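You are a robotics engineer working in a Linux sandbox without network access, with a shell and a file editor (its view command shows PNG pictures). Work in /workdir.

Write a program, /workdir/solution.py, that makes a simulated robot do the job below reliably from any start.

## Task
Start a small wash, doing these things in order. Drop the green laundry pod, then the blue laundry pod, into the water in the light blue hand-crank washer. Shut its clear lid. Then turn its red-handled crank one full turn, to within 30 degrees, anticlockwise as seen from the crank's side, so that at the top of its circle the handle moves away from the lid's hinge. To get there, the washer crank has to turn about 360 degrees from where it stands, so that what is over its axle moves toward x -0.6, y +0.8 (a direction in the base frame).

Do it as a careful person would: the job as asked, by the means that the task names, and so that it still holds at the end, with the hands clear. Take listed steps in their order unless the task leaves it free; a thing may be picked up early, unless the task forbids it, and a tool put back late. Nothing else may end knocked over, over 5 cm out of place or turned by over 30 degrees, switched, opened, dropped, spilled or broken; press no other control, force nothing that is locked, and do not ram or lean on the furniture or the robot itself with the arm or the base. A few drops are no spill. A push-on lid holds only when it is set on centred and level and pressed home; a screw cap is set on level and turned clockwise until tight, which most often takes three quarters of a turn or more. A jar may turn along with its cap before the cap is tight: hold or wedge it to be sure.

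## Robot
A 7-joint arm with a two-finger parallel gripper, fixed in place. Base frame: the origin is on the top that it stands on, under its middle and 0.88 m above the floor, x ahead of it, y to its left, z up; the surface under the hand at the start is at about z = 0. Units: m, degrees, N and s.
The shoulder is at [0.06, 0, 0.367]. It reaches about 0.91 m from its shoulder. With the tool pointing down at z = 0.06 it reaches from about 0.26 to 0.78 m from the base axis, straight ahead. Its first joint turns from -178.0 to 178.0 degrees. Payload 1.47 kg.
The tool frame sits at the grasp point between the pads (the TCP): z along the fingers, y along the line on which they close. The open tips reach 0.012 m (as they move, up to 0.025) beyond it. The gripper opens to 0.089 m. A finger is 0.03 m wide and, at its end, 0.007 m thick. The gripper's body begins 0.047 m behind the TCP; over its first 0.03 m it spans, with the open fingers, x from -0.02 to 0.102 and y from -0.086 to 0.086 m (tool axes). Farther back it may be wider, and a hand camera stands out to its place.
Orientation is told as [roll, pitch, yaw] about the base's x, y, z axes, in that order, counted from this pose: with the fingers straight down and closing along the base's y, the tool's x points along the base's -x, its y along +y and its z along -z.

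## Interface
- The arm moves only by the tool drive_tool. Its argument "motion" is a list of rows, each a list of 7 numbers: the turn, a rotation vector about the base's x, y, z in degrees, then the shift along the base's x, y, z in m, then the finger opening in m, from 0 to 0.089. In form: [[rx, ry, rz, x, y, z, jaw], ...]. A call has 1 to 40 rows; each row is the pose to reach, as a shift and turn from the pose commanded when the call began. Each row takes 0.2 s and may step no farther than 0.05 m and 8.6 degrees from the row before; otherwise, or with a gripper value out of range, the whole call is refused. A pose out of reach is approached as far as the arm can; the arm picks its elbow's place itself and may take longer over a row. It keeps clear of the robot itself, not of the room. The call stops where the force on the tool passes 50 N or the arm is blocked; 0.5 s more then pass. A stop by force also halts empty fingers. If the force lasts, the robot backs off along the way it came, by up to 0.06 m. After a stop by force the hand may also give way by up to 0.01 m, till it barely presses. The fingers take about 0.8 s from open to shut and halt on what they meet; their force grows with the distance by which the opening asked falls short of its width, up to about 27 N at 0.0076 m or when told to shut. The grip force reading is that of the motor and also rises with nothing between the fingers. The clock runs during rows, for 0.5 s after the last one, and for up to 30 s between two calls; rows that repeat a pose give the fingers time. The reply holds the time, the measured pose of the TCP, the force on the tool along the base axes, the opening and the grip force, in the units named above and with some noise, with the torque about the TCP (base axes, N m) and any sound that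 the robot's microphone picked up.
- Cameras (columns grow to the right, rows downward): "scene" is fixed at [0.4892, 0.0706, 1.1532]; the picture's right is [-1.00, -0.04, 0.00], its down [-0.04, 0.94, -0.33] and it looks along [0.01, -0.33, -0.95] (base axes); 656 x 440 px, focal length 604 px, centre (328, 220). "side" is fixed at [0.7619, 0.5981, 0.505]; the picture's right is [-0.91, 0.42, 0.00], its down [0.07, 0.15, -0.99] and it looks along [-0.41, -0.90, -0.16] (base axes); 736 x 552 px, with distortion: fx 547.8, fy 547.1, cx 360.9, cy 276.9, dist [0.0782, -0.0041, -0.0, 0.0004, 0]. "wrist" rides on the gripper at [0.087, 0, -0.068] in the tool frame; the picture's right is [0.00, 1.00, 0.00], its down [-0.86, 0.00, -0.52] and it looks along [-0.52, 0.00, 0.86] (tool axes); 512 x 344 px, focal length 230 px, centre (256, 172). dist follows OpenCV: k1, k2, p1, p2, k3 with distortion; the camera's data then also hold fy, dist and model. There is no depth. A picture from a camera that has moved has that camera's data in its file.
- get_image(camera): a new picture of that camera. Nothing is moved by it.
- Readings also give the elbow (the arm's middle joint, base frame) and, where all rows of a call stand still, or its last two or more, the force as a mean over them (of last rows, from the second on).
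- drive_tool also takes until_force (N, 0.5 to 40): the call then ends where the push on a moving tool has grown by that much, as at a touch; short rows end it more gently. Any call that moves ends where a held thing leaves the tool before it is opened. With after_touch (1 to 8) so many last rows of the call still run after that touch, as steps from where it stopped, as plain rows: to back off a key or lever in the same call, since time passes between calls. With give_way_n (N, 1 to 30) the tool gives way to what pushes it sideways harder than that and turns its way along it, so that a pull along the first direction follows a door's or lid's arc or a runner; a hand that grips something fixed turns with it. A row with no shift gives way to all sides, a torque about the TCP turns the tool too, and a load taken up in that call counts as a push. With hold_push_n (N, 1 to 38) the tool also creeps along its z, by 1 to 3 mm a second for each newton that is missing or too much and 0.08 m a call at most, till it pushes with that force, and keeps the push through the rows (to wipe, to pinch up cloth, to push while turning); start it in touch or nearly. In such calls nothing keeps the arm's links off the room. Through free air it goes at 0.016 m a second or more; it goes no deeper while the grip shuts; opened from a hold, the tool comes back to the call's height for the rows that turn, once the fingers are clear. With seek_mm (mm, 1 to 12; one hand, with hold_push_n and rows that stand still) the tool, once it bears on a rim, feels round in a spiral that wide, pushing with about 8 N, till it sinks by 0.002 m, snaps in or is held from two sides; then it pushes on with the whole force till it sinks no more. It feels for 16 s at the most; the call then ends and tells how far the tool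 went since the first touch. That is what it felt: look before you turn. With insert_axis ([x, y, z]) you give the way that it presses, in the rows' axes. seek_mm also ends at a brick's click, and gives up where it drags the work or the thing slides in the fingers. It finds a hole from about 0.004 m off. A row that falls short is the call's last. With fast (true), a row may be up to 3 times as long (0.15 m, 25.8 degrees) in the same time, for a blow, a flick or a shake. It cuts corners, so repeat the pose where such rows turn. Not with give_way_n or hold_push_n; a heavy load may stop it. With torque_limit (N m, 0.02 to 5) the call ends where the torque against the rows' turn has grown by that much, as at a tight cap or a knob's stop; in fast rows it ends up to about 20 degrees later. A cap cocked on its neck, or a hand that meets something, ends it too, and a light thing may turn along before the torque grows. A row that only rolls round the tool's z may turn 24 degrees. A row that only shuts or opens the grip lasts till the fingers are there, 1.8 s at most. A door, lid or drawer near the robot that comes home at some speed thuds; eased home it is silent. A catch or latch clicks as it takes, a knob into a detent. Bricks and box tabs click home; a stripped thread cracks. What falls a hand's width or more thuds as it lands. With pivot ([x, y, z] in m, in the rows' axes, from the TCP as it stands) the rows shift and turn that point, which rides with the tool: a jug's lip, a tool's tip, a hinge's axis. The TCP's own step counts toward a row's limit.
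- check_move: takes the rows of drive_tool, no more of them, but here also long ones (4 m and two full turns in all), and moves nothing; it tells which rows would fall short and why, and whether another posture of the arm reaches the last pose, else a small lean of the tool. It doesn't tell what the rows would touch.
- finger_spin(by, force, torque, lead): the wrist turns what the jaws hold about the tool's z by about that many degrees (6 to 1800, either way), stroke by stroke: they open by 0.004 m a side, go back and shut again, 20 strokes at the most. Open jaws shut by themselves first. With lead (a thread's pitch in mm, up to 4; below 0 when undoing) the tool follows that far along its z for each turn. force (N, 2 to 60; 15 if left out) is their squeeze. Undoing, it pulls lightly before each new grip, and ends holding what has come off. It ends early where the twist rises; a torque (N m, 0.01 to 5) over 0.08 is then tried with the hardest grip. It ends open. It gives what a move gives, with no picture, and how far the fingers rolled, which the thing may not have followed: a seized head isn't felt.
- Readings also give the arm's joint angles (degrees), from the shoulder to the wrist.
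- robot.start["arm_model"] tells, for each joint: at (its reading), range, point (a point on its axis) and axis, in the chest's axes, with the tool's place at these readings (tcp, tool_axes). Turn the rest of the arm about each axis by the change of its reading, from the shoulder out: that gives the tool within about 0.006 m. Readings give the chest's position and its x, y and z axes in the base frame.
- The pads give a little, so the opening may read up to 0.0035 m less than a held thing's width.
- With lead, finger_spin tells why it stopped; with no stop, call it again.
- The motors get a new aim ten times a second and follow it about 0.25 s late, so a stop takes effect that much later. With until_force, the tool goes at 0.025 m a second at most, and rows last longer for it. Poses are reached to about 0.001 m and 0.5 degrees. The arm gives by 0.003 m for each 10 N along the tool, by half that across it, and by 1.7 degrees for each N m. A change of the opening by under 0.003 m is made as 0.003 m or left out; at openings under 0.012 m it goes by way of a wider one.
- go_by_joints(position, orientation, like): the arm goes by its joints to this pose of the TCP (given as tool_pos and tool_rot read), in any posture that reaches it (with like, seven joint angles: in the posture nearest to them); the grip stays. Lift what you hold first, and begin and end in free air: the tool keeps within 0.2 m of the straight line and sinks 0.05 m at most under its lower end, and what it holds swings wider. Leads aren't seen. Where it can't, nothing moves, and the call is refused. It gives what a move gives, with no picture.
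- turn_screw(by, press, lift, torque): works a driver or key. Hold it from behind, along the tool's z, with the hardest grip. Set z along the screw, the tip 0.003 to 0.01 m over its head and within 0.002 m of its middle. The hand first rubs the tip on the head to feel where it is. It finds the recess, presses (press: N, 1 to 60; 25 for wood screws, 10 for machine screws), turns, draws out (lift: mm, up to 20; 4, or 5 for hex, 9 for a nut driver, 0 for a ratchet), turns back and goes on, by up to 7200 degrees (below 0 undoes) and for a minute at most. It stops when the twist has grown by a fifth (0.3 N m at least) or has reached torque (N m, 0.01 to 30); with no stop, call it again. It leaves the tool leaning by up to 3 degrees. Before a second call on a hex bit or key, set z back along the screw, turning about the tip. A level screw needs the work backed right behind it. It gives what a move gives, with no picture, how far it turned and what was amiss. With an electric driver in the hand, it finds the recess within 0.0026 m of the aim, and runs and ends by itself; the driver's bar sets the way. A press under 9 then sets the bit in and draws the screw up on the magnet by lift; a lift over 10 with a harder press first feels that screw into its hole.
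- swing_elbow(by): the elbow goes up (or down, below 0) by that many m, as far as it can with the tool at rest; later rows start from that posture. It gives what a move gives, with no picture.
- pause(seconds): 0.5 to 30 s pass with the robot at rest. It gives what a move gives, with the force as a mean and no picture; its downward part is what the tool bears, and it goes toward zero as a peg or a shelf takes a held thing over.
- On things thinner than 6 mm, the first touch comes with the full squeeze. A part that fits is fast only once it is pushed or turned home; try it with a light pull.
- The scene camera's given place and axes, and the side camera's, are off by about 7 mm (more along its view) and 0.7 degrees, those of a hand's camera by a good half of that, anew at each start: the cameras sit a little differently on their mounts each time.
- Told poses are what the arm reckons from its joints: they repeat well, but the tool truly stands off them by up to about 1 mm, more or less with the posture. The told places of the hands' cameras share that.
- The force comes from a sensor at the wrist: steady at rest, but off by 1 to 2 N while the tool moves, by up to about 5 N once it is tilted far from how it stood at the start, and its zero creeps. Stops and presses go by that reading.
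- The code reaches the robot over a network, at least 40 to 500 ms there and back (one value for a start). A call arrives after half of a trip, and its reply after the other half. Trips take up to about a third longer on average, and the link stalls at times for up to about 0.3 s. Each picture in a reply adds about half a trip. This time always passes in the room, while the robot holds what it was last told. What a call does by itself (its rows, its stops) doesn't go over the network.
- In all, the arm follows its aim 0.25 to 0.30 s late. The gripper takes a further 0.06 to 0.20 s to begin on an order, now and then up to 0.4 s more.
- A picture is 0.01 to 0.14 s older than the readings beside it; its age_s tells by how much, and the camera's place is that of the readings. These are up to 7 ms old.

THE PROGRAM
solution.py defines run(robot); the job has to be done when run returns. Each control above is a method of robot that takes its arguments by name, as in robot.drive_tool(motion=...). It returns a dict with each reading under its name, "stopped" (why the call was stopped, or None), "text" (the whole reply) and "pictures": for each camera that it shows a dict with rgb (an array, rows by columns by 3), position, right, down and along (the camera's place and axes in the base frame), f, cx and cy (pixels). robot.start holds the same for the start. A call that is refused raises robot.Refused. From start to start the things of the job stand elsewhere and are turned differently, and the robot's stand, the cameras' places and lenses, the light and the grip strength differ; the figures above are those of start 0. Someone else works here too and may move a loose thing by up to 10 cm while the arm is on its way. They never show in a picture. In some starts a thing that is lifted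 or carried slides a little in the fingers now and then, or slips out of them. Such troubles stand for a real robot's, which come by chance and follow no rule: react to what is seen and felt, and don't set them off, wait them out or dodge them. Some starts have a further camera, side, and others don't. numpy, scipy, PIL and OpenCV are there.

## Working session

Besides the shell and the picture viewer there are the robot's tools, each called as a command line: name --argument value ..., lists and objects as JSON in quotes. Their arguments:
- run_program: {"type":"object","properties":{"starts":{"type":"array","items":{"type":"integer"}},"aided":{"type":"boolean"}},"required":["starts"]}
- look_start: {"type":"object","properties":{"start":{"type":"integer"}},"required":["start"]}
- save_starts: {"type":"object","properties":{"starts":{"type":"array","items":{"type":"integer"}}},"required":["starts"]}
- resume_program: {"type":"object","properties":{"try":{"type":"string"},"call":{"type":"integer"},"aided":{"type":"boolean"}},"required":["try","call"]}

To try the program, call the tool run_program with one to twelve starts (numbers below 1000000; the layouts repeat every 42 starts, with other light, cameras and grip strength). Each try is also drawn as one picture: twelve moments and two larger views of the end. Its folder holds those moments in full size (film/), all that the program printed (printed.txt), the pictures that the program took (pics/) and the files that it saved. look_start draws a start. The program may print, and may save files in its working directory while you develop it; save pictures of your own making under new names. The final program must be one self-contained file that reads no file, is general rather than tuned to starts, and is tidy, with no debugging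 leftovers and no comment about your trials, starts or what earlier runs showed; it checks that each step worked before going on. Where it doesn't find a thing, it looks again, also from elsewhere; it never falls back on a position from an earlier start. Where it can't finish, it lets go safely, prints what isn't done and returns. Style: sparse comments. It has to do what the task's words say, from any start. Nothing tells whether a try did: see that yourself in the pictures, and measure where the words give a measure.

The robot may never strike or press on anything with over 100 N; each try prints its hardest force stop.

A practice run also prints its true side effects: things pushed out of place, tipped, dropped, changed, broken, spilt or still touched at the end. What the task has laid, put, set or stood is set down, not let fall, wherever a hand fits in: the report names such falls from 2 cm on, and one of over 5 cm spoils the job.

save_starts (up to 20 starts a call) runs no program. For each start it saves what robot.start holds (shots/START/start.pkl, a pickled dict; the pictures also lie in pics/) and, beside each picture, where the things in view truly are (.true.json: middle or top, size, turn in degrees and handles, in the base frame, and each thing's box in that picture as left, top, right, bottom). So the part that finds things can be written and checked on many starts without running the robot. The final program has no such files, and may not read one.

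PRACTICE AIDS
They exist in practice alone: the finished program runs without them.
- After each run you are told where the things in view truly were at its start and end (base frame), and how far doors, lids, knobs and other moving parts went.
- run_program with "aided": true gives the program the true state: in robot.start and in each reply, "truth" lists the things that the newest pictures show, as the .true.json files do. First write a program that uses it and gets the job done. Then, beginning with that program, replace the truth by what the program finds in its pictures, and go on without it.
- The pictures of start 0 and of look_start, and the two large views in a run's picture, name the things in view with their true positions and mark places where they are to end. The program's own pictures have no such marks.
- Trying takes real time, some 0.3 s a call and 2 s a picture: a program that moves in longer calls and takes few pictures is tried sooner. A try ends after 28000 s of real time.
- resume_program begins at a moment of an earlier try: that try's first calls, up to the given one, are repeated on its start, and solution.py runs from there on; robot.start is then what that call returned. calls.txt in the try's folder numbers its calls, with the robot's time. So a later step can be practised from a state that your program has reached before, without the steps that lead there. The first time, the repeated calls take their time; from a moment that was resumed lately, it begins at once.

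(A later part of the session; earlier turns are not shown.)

```bash
cd /workdir/dev; cat build.sh; wc -l parts/*; cat parts/7_job.py
```

```text
#!/bin/sh
cat /workdir/dev/parts/[0-9]*.py > /workdir/solution.py
for f in "$@"; do cat $f >> /workdir/solution.py; done
  130 parts/1_arm.py
  221 parts/2_world.py
  453 parts/3_plan.py
  185 parts/4_see.py
  181 parts/5_things.py
  108 parts/6_move.py
  379 parts/7_job.py
 1657 total


# ---------------------------------------------------------------- the job

POD_GRIP, HANDLE_GRIP = 0.0275, 0.019
LID_TOP = HINGE[2] + LID_FACE
FULL_TURN = 2 * np.pi


class Slip(Trouble):
    """The pod has left the fingers."""


def apart(a, b):
    return np.linalg.norm(a.origin - b.origin)


class Job:
    def __init__(self, robot):
        self.robot, self.world = robot, World()
        self.arm = Arm(robot, self.world)
        self.planner = self.arm.planner
        self.mount = np.zeros(6)
        self.floating = []
        self.way_back = None

    # -- getting about

    def reach(self, move, plans=None):
        """Brings the arm to the start of a manoeuvre. Gives the plan as it runs from there."""
        arm = self.arm
        for _ in range(3):
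            for plan in plans or self.planner.search_hard(move, arm.q):
                if plan.clearance < LEAST_CLEARANCE:
                    continue
                stopped = arm.travel(plan.postures[0])
                self.check_pod()
                if stopped == 'no way':
                    continue
                if stopped:
                    arm.gain_room()
                    break
                actual = self.planner.from_here(move, plan.choice, arm.q)
                if actual.clearance >= max(LEAST_CLEARANCE - 0.1, min(0.6 * plan.clearance, GOOD_CLEARANCE)):
                    return actual
            plans = None
        raise Trouble('no safe way was found for the arm')

    def picture(self):
        view = self.arm.view('wrist')
        view.remount(self.mount)
        return view

    def look_at(self, target, distance, unlike=None):
        self.reach(Look(target, distance, self.arm.jaw, unlike))
        return self.picture()

    def look_around(self, near, distance):
        """Pictures of the counter, from the part nearest to a place outward."""
        room = self.world.room
        spots = room.to_base(stack(*np.meshgrid(np.arange(0.1, 1.6, 0.2), [0.22, 0.5]), 0).reshape(-1, 3))
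        spots = spots[np.abs(np.linalg.norm(spots - SHOULDER * EX, axis=1) - 0.5) < 0.35]
        for spot in sorted(spots, key=lambda spot: np.linalg.norm(spot - near))[:10]:
            plans = self.planner.search(Look(spot, distance, self.arm.jaw), self.arm.q)
            if plans[0].clearance > GOOD_CLEARANCE:
                self.reach(plans[0].move, plans)
                yield self.picture()

    # -- finding things

    def survey(self):
        arm, world = self.arm, self.world
        views = [View(self.robot.start['pictures'][name], name == 'wrist', arm.q, arm.opening)
                 for name in ('scene', 'wrist')]
        score, world.room = find_room(views)
        for _ in range(4):
            if score > 0.72:
                break
            arm.follow([arm.pos], [arm.rot @ turn(EZ, -np.sign(arm.q[6]) * 70 * DEG)], until_force=6)
            views += [arm.view('scene'), self.picture()]
            score, world.room = find_room(views)
        if score < 0.6:
            raise Trouble('the counter was not recognised')
        world.washer = find_washer(views, world.room)
        arm.gain_room()
        if world.washer is None:
            self.search_washer()
        views += self.measure_washer(MOUNT_DOUBT)
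        new_score, room = find_room(views)
        if new_score > 0.6 and np.linalg.norm(room.to_local(SHOULDER) - world.room.to_local(SHOULDER)) < 0.06:
            world.room = room
        for colour in POD_TINTS:
            seen = [pod for view in views for pod in self.pods_in(view, colour)]
            if seen:
                world.pods[colour] = max(seen, key=lambda pod: pod.likeness)

    def search_washer(self):
        world = self.world
        world.washer_doubt = 0.025
        views = [self.arm.view('scene')]
        around = self.look_around(0.5 * EX if world.washer is None else world.washer.origin, 0.65)
        while (washer := find_washer(views, world.room, world.crank)) is None:
            views = [next(around, None)]
            if views[0] is None:
                raise Trouble('the washer was not found')
        world.washer = washer

    def measure_washer(self, mount_doubt=0.15 * MOUNT_DOUBT):
        """Fits the washer to pictures from two sides. Gives the pictures."""
        world, views, unlike = self.world, [], None
        for attempt in range(7):
            self.reach(LookAtWasher(world.washer, world.crank, self.arm.jaw, unlike))
            views.append(self.picture())
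            unlike = self.arm.rot
            for guess in (world.washer, find_washer(views[-1:], world.room, world.crank)):
                fit = guess and WasherFit(views[-1:], guess, world.crank, self.mount, mount_doubt, 0.02)
                if fit and fit.sound:
                    break
            else:
                views.pop()
                if attempt % 2:
                    self.search_washer()
                continue
            if apart(fit.washer, world.washer) > 0.025:
                views = views[-1:]
            world.washer = fit.washer
            if len(views) > 1:
                fit = WasherFit(views, fit.washer, world.crank, self.mount, mount_doubt, 0.012)
                if fit.sound:
                    world.washer, world.crank, world.washer_doubt, self.mount = fit.washer, fit.crank, 0.002, fit.mount
                    for view in views:
                        view.remount(self.mount)
                    return views
                views = views[-1:]
        raise Trouble('the washer could not be measured')

    def washer_in_place(self, view):
        world = self.world
        fit = WasherFit([view], world.washer, world.crank, self.mount, 0.15 * MOUNT_DOUBT, 0.012)
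        return fit.share[0] > 0.5 and fit.matched[0] > 12 and apart(fit.washer, world.washer) < 0.008

    def pods_in(self, view, colour):
        """The pods of a colour that a picture shows outside the tub."""
        washer, found = self.world.washer, []
        for pod in find_pods(view, colour, self.world.room):
            sight = washer.to_local(np.linspace(pod.origin + FILM_HEIGHT * EZ, view.eye, 200))
            if distance_to_solids(sight, posts=[(0.0, 0.0, 0.095, RIM_TOP)]).min() > 0:
                found.append(pod)
        return found

    def in_tub(self, view, colour):
        """Where a picture shows a pod on the water, in the washer's frame; else None."""
        grid = stack(*np.meshgrid(*[np.arange(-0.09, 0.091, 0.002)] * 2), WATER_LEVEL)
        tint = view.sample(pod_tint(view, colour) * view.open, self.world.washer.to_base(grid))
        score = cv2.blur(tint, (11, 11)) * (np.hypot(grid[..., 0], grid[..., 1]) < 0.085)
        return grid.reshape(-1, 3)[score.argmax()] if score.max() > 0.45 else None

    def find_pod(self, colour):
        """Looks where the pod was last seen, then about the counter."""
        world = self.world
        last = world.pods.pop(colour, None)

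        def pictures():
            if last is not None:
                world.pods[colour] = last
                yield self.look_at(last.origin, 0.24)
                yield self.look_at(last.origin, 0.34, self.arm.rot)
            yield self.arm.view('scene')
            yield from self.look_around((last or world.washer).origin, 0.38)

        for view in pictures():
            for pod in self.pods_in(view, colour)[:2]:
                world.pods[colour] = pod
                if pod.whole and pod.likeness > 0.65 and np.linalg.norm(view.eye - pod.origin) < 0.36:
                    return pod
                for near in self.pods_in(self.look_at(pod.origin, 0.22, self.arm.rot), colour)[:1]:
                    if near.likeness > 0.55:
                        world.pods[colour] = near
                        return near
        raise Trouble(f'the {colour} pod was not found')

    # -- the pods

    def check_pod(self):
        if self.world.carrying and self.arm.opening < POD_GRIP + 0.0012:
            self.world.carrying = False
            raise Slip('the pod slipped from the fingers')

    def pick(self, colour):
        """Tells whether the pod is lifted."""
        arm, world = self.arm, self.world
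        arm.grip(POD_GAP)
        plan = self.reach(Pick(colour, self.find_pod(colour)))
        entry = plan.pos[0], plan.rot[0]
        for stage in (0, 2):
            arm.follow(plan.pos[stage:stage + 1], plan.rot[stage:stage + 1], until_force=6)
            aimed = plan.move.pod
            pod = min(self.pods_in(self.picture(), colour), key=lambda pod: apart(pod, aimed), default=None)
            if pod is not None:
                pod = world.pods[colour] = Placement(*pod.origin[:2], aimed.yaw + wrap(pod.yaw - aimed.yaw, np.pi / 2))
                plan = self.planner.from_here(Pick(colour, pod), plan.choice, arm.q)
            if pod is None or apart(pod, aimed) > 0.012 or plan.clearance < LEAST_CLEARANCE - 0.1:
                arm.follow(*zip(entry))
                return False
        arm.follow(plan.pos[2:4], plan.rot[2:4], until_force=6)
        if np.linalg.norm(arm.pos - plan.pos[3]) < 0.004:
            arm.grip(POD_GRIP)
            world.carrying = POD_GRIP + 0.0012 < arm.opening < 0.04
        if world.carrying:
            self.way_back = plan
            del world.pods[colour]
        else:
            arm.grip(POD_GAP)
        arm.follow(plan.pos[2::-1], plan.rot[2::-1], speed=0.06)
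        self.check_pod()
        return world.carrying

    def drop(self, colour):
        arm, world = self.arm, self.world
        for _ in range(3):
            plan = self.reach(Drop(world.washer, self.floating))
            in_place = self.washer_in_place(self.picture())
            stopped = in_place and arm.follow(plan.pos, plan.rot, until_force=6)
            if in_place and not stopped:
                arm.grip(POD_RELEASE)
                world.carrying = False
                arm.wait(1)
            arm.follow(plan.pos[:1], plan.rot[:1])
            if not world.carrying:
                return
            self.check_pod()
            self.measure_washer()
        raise Trouble('the way into the tub is blocked')

    def afloat(self, colour):
        """Tells whether the pod is seen on the water, from here or from two other sides."""
        world = self.world
        place = self.in_tub(self.picture(), colour)
        for unlike in (None, self.arm.rot):
            if place is None:
                place = self.in_tub(self.look_at(world.washer.to_base(WATER_LEVEL * EZ), 0.33, unlike), colour)
        if place is not None:
            self.floating.append(place)
        return place is not None

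    def load(self, colour):
        """Brings one pod into the water."""
        arm, world = self.arm, self.world
        for _ in range(8):
            try:
                if not self.pick(colour):
                    continue
                self.drop(colour)
            except Slip:
                print(f'The {colour} pod slipped from the fingers.')
                arm.wait(1)
            fallen = Placement(*arm.pos[:2], 0.0)
            if apart(fallen, world.washer) < 0.25 and self.afloat(colour):
                return
            world.pods[colour] = fallen
        raise Trouble(f'the {colour} pod could not be brought to the tub')

    # -- the lid

    def swing_lid(self, start, end):
        arm, world = self.arm, self.world
        plan = self.reach(PushLid(world.washer, start, end))
        arm.follow(plan.pos, plan.rot, until_force=12)
        arm.wait(2.5)
        world.lid = (0.0, end)
        arm.follow(plan.pos[-2::-1], plan.rot[-2::-1])

    def shut_lid(self):
        arm, world = self.arm, self.world
        arm.grip(0.0)
        self.measure_washer()
        arm.clicks = 0
        self.swing_lid(LID_OPEN, 55 * DEG)
        if not arm.clicks:
            self.swing_lid(58 * DEG, 25 * DEG)
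        if arm.clicks:
            world.lid = (0.0, 0.0)
        plan = self.reach(PushLid(world.washer, (6 if arm.clicks else 28) * DEG, 0.0))
        arm.follow(plan.pos, plan.rot, until_force=12)
        for force in (5, 15, 30, 40):
            felt = arm.follow([plan.pos[-1] - (0.004 + 0.0003 * force) * EZ], plan.rot[-1:], speed=0.01, until_force=force)
            sunk = plan.pos[-1, 2] - arm.pos[2]
            if arm.clicks:
                break
        arm.follow(plan.pos[::-1], plan.rot[::-1])
        if not (felt and sunk > -0.003):
            raise Trouble('the lid did not come down')
        world.lid = (0.0, 0.0)

    # -- the crank

    def plan_crank(self):
        """The longest part of what is left of the turn that the arm can do in one posture."""
        world, q = self.world, self.arm.q
        start, left = world.crank, FULL_TURN - world.crank
        spans = [left] + [span * np.sign(left) for span in np.array([180, 90, 60]) * DEG if span < abs(left) - 20 * DEG]
        for span in spans:
            plans = self.planner.search(TurnCrank(world.washer, start, start + span, 30 * DEG), q)
            if plans[0].clearance > GOOD_CLEARANCE:
                return plans
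        end = start + (left if abs(left) < 40 * DEG else 30 * DEG)
        plans = self.planner.search_hard(TurnCrank(world.washer, start, end, 15 * DEG), q)
        if plans[0].clearance < GOOD_CLEARANCE and end > start:
            pushes = self.planner.search_hard(PushCrank(world.washer, start, end), q)
            plans = max(plans, pushes, key=lambda found: found[0].clearance)
        return plans

    def stroke_crank(self, plan):
        """Grips, turns, loosens and rolls back, as long as the handle is where it should be."""
        arm, world = self.arm, self.world
        for first in range(3, len(plan.pos) - 3, 3):
            arm.follow(plan.pos[first:first + 1], plan.rot[first:first + 1])
            arm.grip(HANDLE_GRIP)
            held = HANDLE_GRIP + 0.002 < arm.opening < 0.028
            stopped = not held or arm.follow(plan.pos[first + 1:first + 3], plan.rot[first + 1:first + 3], until_force=20)
            arm.grip(HANDLE_LOOSE)
            if stopped:
                return False
            world.crank = plan.move.angles[first + 2]
        return True

    def run_crank(self, plans):
        """Tells whether that part of the turn went as planned."""
        arm, world, move = self.arm, self.world, plans[0].move
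        gripping = isinstance(move, TurnCrank)
        arm.grip(HANDLE_GAP if gripping else 0.0)
        plan = self.reach(move, plans)
        went = not arm.follow(plan.pos[:4], plan.rot[:4], until_force=8)
        if went and gripping:
            went = self.stroke_crank(plan)
            arm.grip(HANDLE_GAP)
        elif went:
            went = not arm.follow(plan.pos[4:-3], plan.rot[4:-3], until_force=12)
            world.crank = move.end if went else (move.start + move.end) / 2
        if went:
            arm.follow(plan.pos[-3:], plan.rot[-3:])
        else:
            arm.follow([arm.pos - 0.07 * arm.rot[:, 2]], [arm.rot], until_force=8)
        return went

    def turn_crank(self):
        world, mishaps = self.world, 0
        for _ in range(20):
            self.measure_washer()
            if abs(world.crank - FULL_TURN) < 12 * DEG:
                return
            mishaps += not self.run_crank(self.plan_crank())
            if mishaps > 4:
                break
        raise Trouble(f'the crank stands at about {world.crank / DEG:.0f} degrees')

    def let_go(self):
        """Sets a held pod down where it lay and takes the hand clear."""
        arm, plan = self.arm, self.way_back
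        if self.world.carrying and not arm.travel(plan.postures[0]):
            arm.follow(plan.pos[:4], plan.rot[:4], until_force=6)
            arm.grip(POD_GAP)
            arm.follow(plan.pos[2::-1], plan.rot[2::-1])
        self.world.carrying = False
        arm.gain_room()


def run(robot):
    job = Job(robot)
    steps = [('drop in the green pod', lambda: job.load('green')), ('drop in the blue pod', lambda: job.load('blue')),
             ('shut the lid', job.shut_lid), ('turn the crank', job.turn_crank)]
    try:
        job.survey()
        while steps:
            steps[0][1]()
            print('Done:', steps.pop(0)[0])
    except (Trouble, robot.Refused) as trouble:
        print(f'Stopped: {trouble}. Not done:', ', '.join(name for name, _ in steps))
        job.let_go()
```

```bash
cd /workdir/dev; cat parts/3_plan.py
```

```text
# ---------------------------------------------------------------- planning

CAMERA_AT = np.array([0.087, 0.0, -0.068])
CAMERA_AXES = np.array([[0, 1, 0], [-0.856, 0, -0.517], [-0.517, 0, 0.856]]).T
WIDE, POD_GAP, POD_RELEASE, HANDLE_GAP, HANDLE_LOOSE = 0.089, 0.062, 0.055, 0.05, 0.036
SWEEP = np.array([1, 1, 0.8, 0.8, 0.4, 0.4, 0.2])
GOOD_CLEARANCE, LEAST_CLEARANCE = 0.7, 0.15


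class Manoeuvre:
    """A family of tool paths. `paths(x)` gives positions, axes and a cost for rows of free choices."""
    key = 0
    whole = ()
    plain = ()
    touching = ()
    jaw = WIDE
    stride = 18 * DEG

    def state(self):
        return {}

    def judge(self, world, postures):
        """Clearance of posture paths (N, K, 7)."""
        n, k = postures.shape[:2]

        def spread(values):
            return np.tile(np.broadcast_to(values, k), n)

        state = self.state()
        if 'lid' in state:
            state['lid'] = [spread(angle)[:, None] for angle in state['lid']]
        if 'crank' in state:
            state['crank'] = spread(state['crank'])[:, None]
        shares = world.clearance(postures.reshape(-1, 7), spread(self.jaw), touching=self.touching, **state)
        return shares.reshape(n, k).min(1)


class Look(Manoeuvre):
    """Points the wrist camera at a place from about a given side."""

    def __init__(self, target, distance, jaw, unlike=None):
        self.target, self.distance, self.jaw, self.unlike = target, distance, jaw, unlike
        self.low = np.array([-np.pi, -45 * DEG, -45 * DEG, 0.8 * distance, 0.0])
        self.high = np.array([np.pi, 45 * DEG, 45 * DEG, 1.4 * distance, 18 * DEG])

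    def paths(self, x):
        yaw, lean_x, lean_y, distance, raised = x.T
        sight = lean(lean_x, lean_y) @ turn(EZ, yaw) @ np.diag([1.0, -1.0, -1.0])
        rot = sight @ turn(EX, -raised) @ CAMERA_AXES.T
        pos = self.target - sight[:, :, 2] * distance[:, None] - rot @ CAMERA_AT
        cost = 0.6 * (lean_x ** 2 + lean_y ** 2) + 0.6 * np.abs(distance / self.distance - 1)
        cost += 0.5 * np.abs(raised - 12 * DEG)
        if self.unlike is not None:
            cost += 0.6 * np.maximum(rot[:, :, 1] @ self.unlike[:, 1] + 0.3, 0)
        return pos[:, None], rot[:, None], cost

    def judge(self, world, postures):
        return super().judge(world, postures) / 1.3


class LookAtWasher(Look):
    """Looks at the rim so that neither the fingers nor the tub hide the handle."""

    def __init__(self, washer, crank, jaw, unlike):
        super().__init__(washer.to_base([0.06, 0.0, 0.18]), 0.3, jaw, unlike)
        self.washer, self.handle = washer, washer.to_base(handle_point(np.array([0.17, HANDLE_TO]), crank))

    def paths(self, x):
        pos, rot, cost = super().paths(x)
        eye = pos + rot @ CAMERA_AT
        seen = (self.handle - eye) @ (rot[:, 0] @ CAMERA_AXES)
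        cost += 2.5 * np.clip(seen[..., 1] / seen[..., 2] - 0.05, 0, 0.3).max(1)
        sight = self.washer.to_local(np.linspace(self.handle + 0 * eye, eye + 0 * self.handle, 16))
        passing = distance_to_solids(sight, WASHER_BOXES[1:2], [(0.0, 0.0, RIM_RADIUS, RIM_TOP)]).min((0, 2))
        return pos, rot, cost + 25 * np.maximum(0.02 - passing, 0)


class Pick(Manoeuvre):
    """Comes in along the fingers and ends round a pod, pads at two of its sides."""
    back = np.array([0.085, 0.055, 0.025, 0.0, 0.0])
    key = 3
    whole = (0,)
    jaw = np.array([POD_GAP] * 4 + [POD_WIDTH])
    low = np.array([0, -20, -22, -65, -0.4 / DEG]) * DEG
    high = np.array([4 / DEG, 20, 22, 65, 0.6 / DEG]) * DEG

    def __init__(self, colour, pod):
        self.pod, self.touching = pod, (colour, 'counter')

    def paths(self, x):
        side, skew, roll, pitch, rise = x.T
        rot = turn(EZ, self.pod.yaw + np.floor(side) * 90 * DEG + skew) @ turn(EX, roll) @ turn(EY, pitch) @ TOOL_DOWN
        dip = -rot[:, 2]
        lowest = [finger_reach(jaw) * dip[:, 2] + 0.015 * np.abs(dip[:, 0]) + (jaw / 2 + 0.007) * np.abs(dip[:, 1])
                  for jaw in (POD_GAP, POD_WIDTH)]
        bite = stack(0.011 * np.clip(dip[:, 0] / 0.6, -1, 1), 0, finger_reach(POD_WIDTH) - 0.006)
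        pos = self.pod.origin - apply(rot, bite)
        pos[:, 2] = np.maximum(*lowest) + 0.003
        away = unit(np.maximum(rise, 0)[:, None] * EZ - rot[:, :, 2])
        cost = 0.45 * pitch ** 2 + 3 * roll ** 2 + 2.5 * skew ** 2 + 0.2 * np.maximum(rise, 0)
        return pos[:, None] + away[:, None] * self.back[:, None], np.repeat(rot[:, None], len(self.back), 1), cost


class Drop(Manoeuvre):
    """Lowers a held pod into the tub's mouth, beside what floats there."""
    back = np.array([0.1, 0.065, 0.03, 0.0])
    key = 3
    jaw = POD_RELEASE + 0.005
    low = np.array([-np.pi, -50 * DEG, -50 * DEG, -0.035, -0.045, 0.165])
    high = np.array([np.pi, 50 * DEG, 50 * DEG, 0.035, 0.02, 0.23])

    def __init__(self, washer, floating):
        self.washer, self.floating = washer, floating

    def paths(self, x):
        yaw, lean_x, lean_y = x.T[:3]
        rot = lean(lean_x, lean_y) @ turn(EZ, yaw) @ TOOL_DOWN
        pos = self.washer.to_base(x[:, 3:]) - 0.017 * rot[:, :, 2]
        away = unit(EZ - rot[:, :, 2])
        cost = 0.3 * (lean_x ** 2 + lean_y ** 2) + 4 * (x[:, 5] - self.low[5]) + 50 * (x[:, 3] ** 2 + x[:, 4] ** 2)
        for place in self.floating:
            cost += 15 * np.maximum(0.045 - np.linalg.norm(x[:, 3:5] - place[:2], axis=1), 0)
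        return pos[:, None] + away[:, None] * self.back[:, None], np.repeat(rot[:, None], len(self.back), 1), cost

    def judge(self, world, postures):
        return super().judge(world, postures) / 1.4


class PushLid(Manoeuvre):
    """Follows the lid's outer face with the shut finger tips from one angle down to another."""
    jaw = 0.0
    touching = ('lid',)
    low = np.array([-np.pi, -100 * DEG, -100 * DEG, -np.pi, 0.03, 0.0])
    high = np.array([np.pi, 100 * DEG, 100 * DEG, np.pi, 0.09, 1.0])

    def __init__(self, washer, start, end):
        self.washer = washer
        arc = np.linspace(start, end, 2 + int((start - end) / (9 * DEG)))
        self.angles = np.r_[start, start, arc]
        self.above = np.r_[0.05, 0.025, 0 * arc]
        self.key = 2
        self.pressing = end == 0
        if self.pressing:
            self.touching = ('lid', 'washer')

    def state(self):
        return {'lid': (0.0, self.angles)}

    def paths(self, x):
        yaw, lean_x, lean_y, bearing, off_centre, follow = x.T
        side, out = off_centre * np.sin(bearing), 0.12 + off_centre * np.cos(bearing)
        face = turn(EX, -self.angles)
        along = turn(EX, follow[:, None] * (self.angles[-1] - self.angles))
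        rot = along @ (lean(lean_x, lean_y) @ turn(EZ, yaw) @ TOOL_DOWN)[:, None]
        facing = np.einsum('ki,nkij->nkj', face[:, :, 2], rot)
        proud = LID_FACE + self.above + 0.015 * np.abs(facing[..., 0]) + 0.007 * np.abs(facing[..., 1])
        tip = HINGE + apply(face, stack(side[:, None], -out[:, None], proud))
        pos = tip - finger_reach(0.0) * rot[..., 2]
        cost = (4 if self.pressing else 1.5) * np.maximum(0.19 - out, 0) + 20 * np.maximum(0.1 - out, 0) + 0.05 * follow
        cost += 3 * np.maximum(facing[..., 2].max(1), 0) + (0.5 if self.pressing else 0.15) * (1 + facing[:, -1, 2])
        return self.washer.to_base(pos), self.washer.rot @ rot, cost


class TipLid(Manoeuvre):
    """Draws the open lid forward with the side of the shut fingers laid over its edge."""
    jaw = 0.0
    key = 2
    touching = ('lid',)
    low = np.array([-np.pi, -100 * DEG, -100 * DEG, -95 * DEG, 0.0])
    high = np.array([np.pi, 100 * DEG, 100 * DEG, 95 * DEG, 1.0])

    def __init__(self, washer, start, end):
        self.washer = washer
        self.angles = np.r_[start, start, np.linspace(start, end, 3)]

    def state(self):
        return {'lid': (0.0, self.angles)}

    def paths(self, x):
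        yaw, lean_x, lean_y, bearing, follow = x.T[..., None]
        face = turn(EX, -self.angles)
        rot = turn(EX, follow * (self.angles[0] - self.angles)) @ lean(lean_x, lean_y) @ turn(EZ, yaw) @ TOOL_DOWN
        outward = apply(face, stack(np.sin(bearing), -np.cos(bearing), 0))
        push = unit(np.cross(rot[..., 2], np.cross(face[..., 2], outward)))
        shutting = -(push * face[..., 2]).sum(2)
        push, shutting = push * np.sign(shutting)[..., None], np.abs(shutting)
        facing = np.abs(np.einsum('nki,nkij->nkj', push, rot))
        aside = 0.015 * facing[..., 0] + 0.008 * facing[..., 1] + [0.03, 0.014, 0, 0, 0]
        back = finger_reach(0.0) - 0.015 + np.array([0.045, 0, 0, 0, 0])
        edge = HINGE + apply(face, [0, -0.12, LID_FACE]) + LID_RADIUS * outward
        pos = edge - aside[..., None] * push - back[:, None] * rot[..., 2]
        cost = 0.1 * bearing[:, 0] ** 2 + 0.05 * follow[:, 0] + 8 * np.maximum(0.75 - shutting, 0).max(1)
        cost += 8 * np.maximum((push * outward).sum(2), 0).max(1)
        return self.washer.to_base(pos), self.washer.rot @ rot, cost


class TurnCrank(Manoeuvre):
    """Turns the crank in strokes. The handle does not spin, so the hand rolls with it and rolls back between grips."""
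    back = np.array([0.075, 0.045, 0.02])
    key = 3
    whole = (0,)
    touching = ('handle',)
    low = np.array([0, -110 * DEG, -50 * DEG, 0.172, -0.002] + [-40 * DEG] * 4)
    high = np.array([2, 110 * DEG, 90 * DEG, 0.21, 0.016] + [40 * DEG] * 4)
    plain = (5, 6, 7, 8)
    stride = 45 * DEG

    def __init__(self, washer, start, end, stroke):
        self.washer, self.start, self.end = washer, start, end
        self.strokes = int(np.ceil(abs(end - start) / stroke - 0.01))
        marks = np.linspace(start, end, self.strokes + 1)
        angles = np.linspace(marks[:-1], marks[1:], 3).T
        self.angles = np.pad(angles.ravel(), 3, 'edge')
        self.middles = np.pad(np.repeat(angles[:, 1], 3), 3, 'edge')
        self.backs = np.r_[self.back, np.zeros(angles.size), self.back[::-1]]
        self.jaw = np.where(self.backs > 0, HANDLE_GAP, HANDLE_LOOSE)

    def state(self):
        return {'crank': self.angles}

    def paths(self, x):
        flip, roll, tilt, grip_x, depth, roll_a, roll_b, tilt_a, tilt_b = x.T[..., None]
        from_middle = self.middles - (self.start + self.end) / 2
        odd, even = np.sin(from_middle), 1 - np.cos(from_middle)
        rot = (turn(EX, roll + roll_a * odd + roll_b * even + self.angles - self.middles)
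               @ turn(EY, tilt + tilt_a * odd + tilt_b * even) @ turn(EZ, np.pi * np.floor(flip)) @ TOOL_DOWN)
        pos = handle_point(grip_x, self.angles) - rot[..., 2] * (depth + self.backs)[..., None]
        cost = 0.08 * roll ** 2 + 0.05 * tilt ** 2 + 6 * np.abs(grip_x - 0.19) + 12 * np.abs(depth - 0.007)
        cost += 0.15 * np.hypot(roll_a, roll_b) + 0.3 * np.hypot(tilt_a, tilt_b)
        return self.washer.to_base(pos), self.washer.rot @ rot, cost[:, 0]


class PushCrank(Manoeuvre):
    """Pushes the handle on with the shut finger tips, where the hand cannot reach round it."""
    back = np.array([0.06, 0.035, 0.012])
    key = 3
    jaw = 0.0
    touching = ('handle',)
    low = np.array([-np.pi, -80 * DEG, -80 * DEG, 0.17, -25 * DEG, -25 * DEG] + [-30 * DEG] * 3)
    high = np.array([np.pi, 80 * DEG, 80 * DEG, 0.207, 25 * DEG, 25 * DEG] + [30 * DEG] * 3)
    plain = (6, 7, 8)

    def __init__(self, washer, start, end):
        self.washer, self.start, self.end = washer, start, end
        arc = np.linspace(0, 1, 2 + int((end - start) / (11 * DEG)))
        self.shares = np.pad(arc, 3, 'edge')
        self.angles = start + (end - start) * self.shares
        self.backs = np.r_[self.back, 0 * arc, self.back[::-1]]

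    def state(self):
        return {'crank': self.angles}

    def paths(self, x):
        yaw, lean_x, lean_y, touch_x, slant_a, slant_b, *changes = x.T[..., None]
        yaw, lean_x, lean_y = (first + change * self.shares for first, change in zip((yaw, lean_x, lean_y), changes))
        rot = lean(lean_x, lean_y) @ turn(EZ, yaw) @ TOOL_DOWN
        slant = slant_a + (slant_b - slant_a) * self.shares
        push = stack(0, -np.cos(self.angles + slant), -np.sin(self.angles + slant))
        facing = np.einsum('nki,nkij->nkj', push, rot)
        corner = np.clip(facing * [4, 4, 0], -1, 1) * [0.014, 0.007, 0] + finger_reach(0.0) * EZ
        pos = handle_point(touch_x, self.angles) - HANDLE_RADIUS * push - apply(rot, corner)
        pos -= self.backs[:, None] * unit(0.5 * push + rot[..., 2])
        cost = 0.5 * (slant ** 2).max(1) + 6 * np.abs(touch_x[:, 0] - 0.19)
        cost += 5 * np.maximum(0.1 - facing[..., 2], 0).max(1)
        return self.washer.to_base(pos), self.washer.rot @ rot, cost


class Plan:
    """One path of a manoeuvre, with the postures that the arm will take."""

    def __init__(self, move, choice, postures, clearance):
        self.move, self.choice, self.postures, self.clearance = move, choice, postures, clearance
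        self.pos, self.rot, _ = (part[0] for part in move.paths(choice[None]))


def joint_line(a, b):
    return np.linspace(a, b, 2 + int(np.linalg.norm((b - a) * SWEEP) / (2 * DEG)))


class Tree:
    """Postures that can be reached from a root without touching anything."""

    def __init__(self, root):
        self.nodes, self.parents, self.fresh = root[None], [None], 0

    def nearest(self, targets):
        apart = np.linalg.norm((targets[:, None] - self.nodes) * SWEEP, axis=2)
        return apart.argmin(1), apart.min(1)

    def grow(self, targets, free):
        parents, apart = self.nearest(targets)
        steps = (targets - self.nodes[parents]) * np.minimum(1, 20 * DEG / (apart + 1e-9))[:, None]
        lines = self.nodes[parents, None] + steps[:, None] * np.linspace(0.125, 1, 8)[:, None]
        reached = free(lines.reshape(-1, 7)).reshape(-1, 8).cumprod(1).sum(1)
        grown = reached > 1
        self.fresh = len(self.nodes) - 1
        self.nodes = np.r_[self.nodes, lines[grown, reached[grown] - 1]]
        self.parents += parents[grown].tolist()

    def pairs(self, other):
        """The two newest nodes that are nearest to another tree, each with its partner there."""
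        partners, apart = other.nearest(self.nodes[self.fresh:])
        return [(self.fresh + i, partners[i]) for i in np.argsort(apart)[:2]]

    def branch(self, node):
        way = []
        while node is not None:
            way.append(self.nodes[node])
            node = self.parents[node]
        return way


class Planner:
    def __init__(self, world):
        self.world = world
        self.rng = np.random.default_rng(0)
        self.barred = []
        samples = self.rng.uniform(Q_LOW, Q_HIGH, (60000, 7))
        samples[:, 2] *= self.rng.uniform(0.2, 1, len(samples))
        pos, rot = tool_pose(samples)
        useful = (pos[:, 2] > -0.05) & (pos[:, 2] < 0.7) & (rot[:, 2, 2] < 0.4)
        self.seeds = samples[useful]
        self.seed_marks = self.marks(pos[useful], rot[useful])

    @staticmethod
    def marks(pos, rot):
        return np.c_[pos * 4, rot[:, :, 2], 0.6 * rot[:, :, 0]].astype(np.float32)

    def seeds_for(self, pos, rot):
        apart = (self.seed_marks ** 2).sum(1) - 2 * self.marks(pos, rot) @ self.seed_marks.T
        nearest = np.argpartition(apart, 4, axis=1)[:, :4]
        return self.seeds[nearest[np.arange(len(pos)), self.rng.integers(0, 4, len(pos))]]

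    def rate(self, move, choices, q, now):
        """Follows each choice from its seed posture; gives postures, clearances and scores."""
        pos, rot, cost = move.paths(choices)
        if q is None:
            q = self.seeds_for(pos[:, move.key], rot[:, move.key])
        postures, miss = track(q, pos, rot, move.key)
        clearance = -10 - 100 * miss
        near = miss < 0.03
        if near.any():
            clearance[near] = move.judge(self.world, postures[near])
        clearance = np.where(miss > 0.0008, np.minimum(clearance, 0) - 100 * miss, clearance)
        strain = np.maximum(np.maximum(EASY_LOW - postures, postures - EASY_HIGH), 0).max(1).sum(1)
        stride = np.abs(np.diff(postures, axis=1)).max((1, 2), initial=0)
        cost = cost + 0.9 * strain + 1.0 * np.maximum(stride - move.stride, 0)
        cost += 0.03 * np.abs(postures[:, 0] - now) @ [1, 1, 1, 1, 0.7, 0.7, 0.4]
        score = np.minimum(clearance, 1.3) + 1.5 * np.minimum(clearance - 0.8, 0) - cost
        return postures, clearance, score

    def search(self, move, now, effort=1):
        """Evolves choices and postures; gives the best few plans that differ in posture."""
        span, count, kept = move.high - move.low, 500 * effort, 40
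        choices = self.rng.uniform(move.low, move.high, (count, len(span)))
        choices[:count * 2 // 3, list(move.plain)] = 0
        postures, clearance, score = self.rate(move, choices, None, now)
        for generation in range(8 + 6 * effort):
            best = self.varied(postures[:, move.key], score, kept)
            choices, postures, clearance, score = choices[best], postures[best], clearance[best], score[best]
            if generation >= 5 and clearance[0] > 1.2:
                break
            parents = (self.rng.uniform(0, 1, 160 * effort) ** 2 * len(best)).astype(int)
            size = 10 ** self.rng.uniform(-1.9, -0.7, (len(parents), 1))
            change = self.rng.normal(size=(len(parents), len(span))) * span * size
            change *= self.rng.uniform(size=change.shape) < 0.6
            change[:, list(move.whole)] = 0
            young = np.clip(choices[parents] + change, move.low, move.high)
            q = postures[parents, move.key] + self.rng.normal(size=(len(parents), 7)) * 2.5 * size
            rated = self.rate(move, young, np.clip(q, Q_LOW, Q_HIGH), now)
            choices, postures, clearance, score = (
                np.concatenate(pair) for pair in zip((choices, postures, clearance, score), (young, *rated)))
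        best = self.varied(postures[:, move.key], score, 5, per_group=1)
        return [Plan(move, choices[i], postures[i], clearance[i]) for i in best]

    def search_hard(self, move, now):
        plans = self.search(move, now)
        for effort in (2, 3):
            if plans[0].clearance < GOOD_CLEARANCE:
                plans = max(plans, self.search(move, now, effort), key=lambda found: found[0].clearance)
        return plans

    def from_here(self, move, choice, now):
        """The same choice for a manoeuvre, followed from the posture that the arm is in."""
        pos, rot, _ = move.paths(choice[None])
        postures, miss = track(now[None], pos, rot)
        return Plan(move, choice, postures[0], move.judge(self.world, postures)[0] if miss[0] < 0.002 else -10)

    @staticmethod
    def varied(q, score, count, per_group=5):
        chosen = []
        for i in np.argsort(-score):
            if (np.abs(q[chosen] - q[i]).max(1, initial=0) < 35 * DEG).sum() < per_group:
                chosen.append(i)
                if len(chosen) == count:
                    break
        return chosen

    def way_out(self, q, jaw):
        """A short straight move of the tool that gains room from everything near."""
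        pos, rot = tool_pose(q)
        shift = self.rng.normal(size=(400, 1, 3)) * self.rng.uniform(0.01, 0.05, (400, 1, 1))
        spin = self.rng.normal(size=(400, 1, 3)) * self.rng.uniform(0, 8 * DEG, (400, 1, 1))
        share = np.linspace(0, 1, 7)[:, None]
        pos, rot = pos + shift * share, Rotation.from_rotvec((spin * share).reshape(-1, 3)).as_matrix() @ rot
        rot = rot.reshape(400, 7, 3, 3)
        postures, miss = track(np.tile(q, (400, 1)), pos, rot)
        gaps = np.minimum(self.world.gaps(postures.reshape(-1, 7), jaw), 1.4).reshape(400, 7, -1)
        loss = np.maximum(gaps[:, :1] - gaps, 0).max(1).sum(1)
        score = gaps[:, 1:].mean(1).sum(1) - 3 * loss - 300 * miss - np.abs(postures[:, -1] - q).max(1)
        best = np.argmax(score)
        return pos[best], rot[best]

    def transit(self, start, goal, jaw):
        """Waypoints in joint space from one posture to another, or None."""
        ends = self.world.gaps(np.array([start, goal]), jaw, wanted=TRAVEL_GAP)
        trees = [Tree(start), Tree(goal)]
        for wanted, rounds in ((1.6, 24), (1.15, 60), (0.8, 120), (0.5, 200)):
            def free(q):
                from_ends = np.linalg.norm((q[:, None] - [start, goal]) * SWEEP, axis=2)[..., None]
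                needed = np.minimum(wanted, (ends - 0.08 + 2.5 * np.maximum(from_ends - 0.08, 0)).min(1))
                allowed = (self.world.gaps(q, jaw, wanted=TRAVEL_GAP) >= needed).all(1)
                for posture in self.barred:
                    allowed &= np.linalg.norm((q - posture) * SWEEP, axis=1) > np.minimum(0.15, from_ends.min(1)[:, 0] - 0.05)
                return allowed

            if free(joint_line(start, goal)).all():
                return [start, goal]
            for attempt in range(rounds):
                one, other = trees[::-1] if attempt % 2 else trees
                sources = np.r_[one.nodes[self.rng.integers(0, len(one.nodes), 12)], one.nodes[-4:],
                                other.nodes[self.rng.integers(0, len(other.nodes), 8)]]
                spread = 10 ** self.rng.uniform(-1.1, -0.1, (len(sources), 1)) / np.sqrt(SWEEP)
                one.grow(np.clip(sources + self.rng.normal(size=sources.shape) * spread, Q_LOW, Q_HIGH), free)
                for near, far in one.pairs(other):
                    if free(joint_line(one.nodes[near], other.nodes[far])).all():
                        way = one.branch(near)[::-1] + other.branch(far)
                        return self.shorten(way[::-1] if attempt % 2 else way, free)
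        return None

    def shorten(self, way, free):
        for _ in range(3):
            if len(way) == 2:
                break
            dense = np.concatenate([np.linspace(a, b, 5)[:-1] for a, b in zip(way, way[1:])] + [way[-1:]])
            way, at = [dense[0]], 0
            while at < len(dense) - 1:
                reach = range(len(dense) - 1, at + 1, -max(1, (len(dense) - at) // 14))
                at = next((k for k in reach if free(joint_line(dense[at], dense[k])).all()), at + 1)
                way.append(dense[at])
        return way
```

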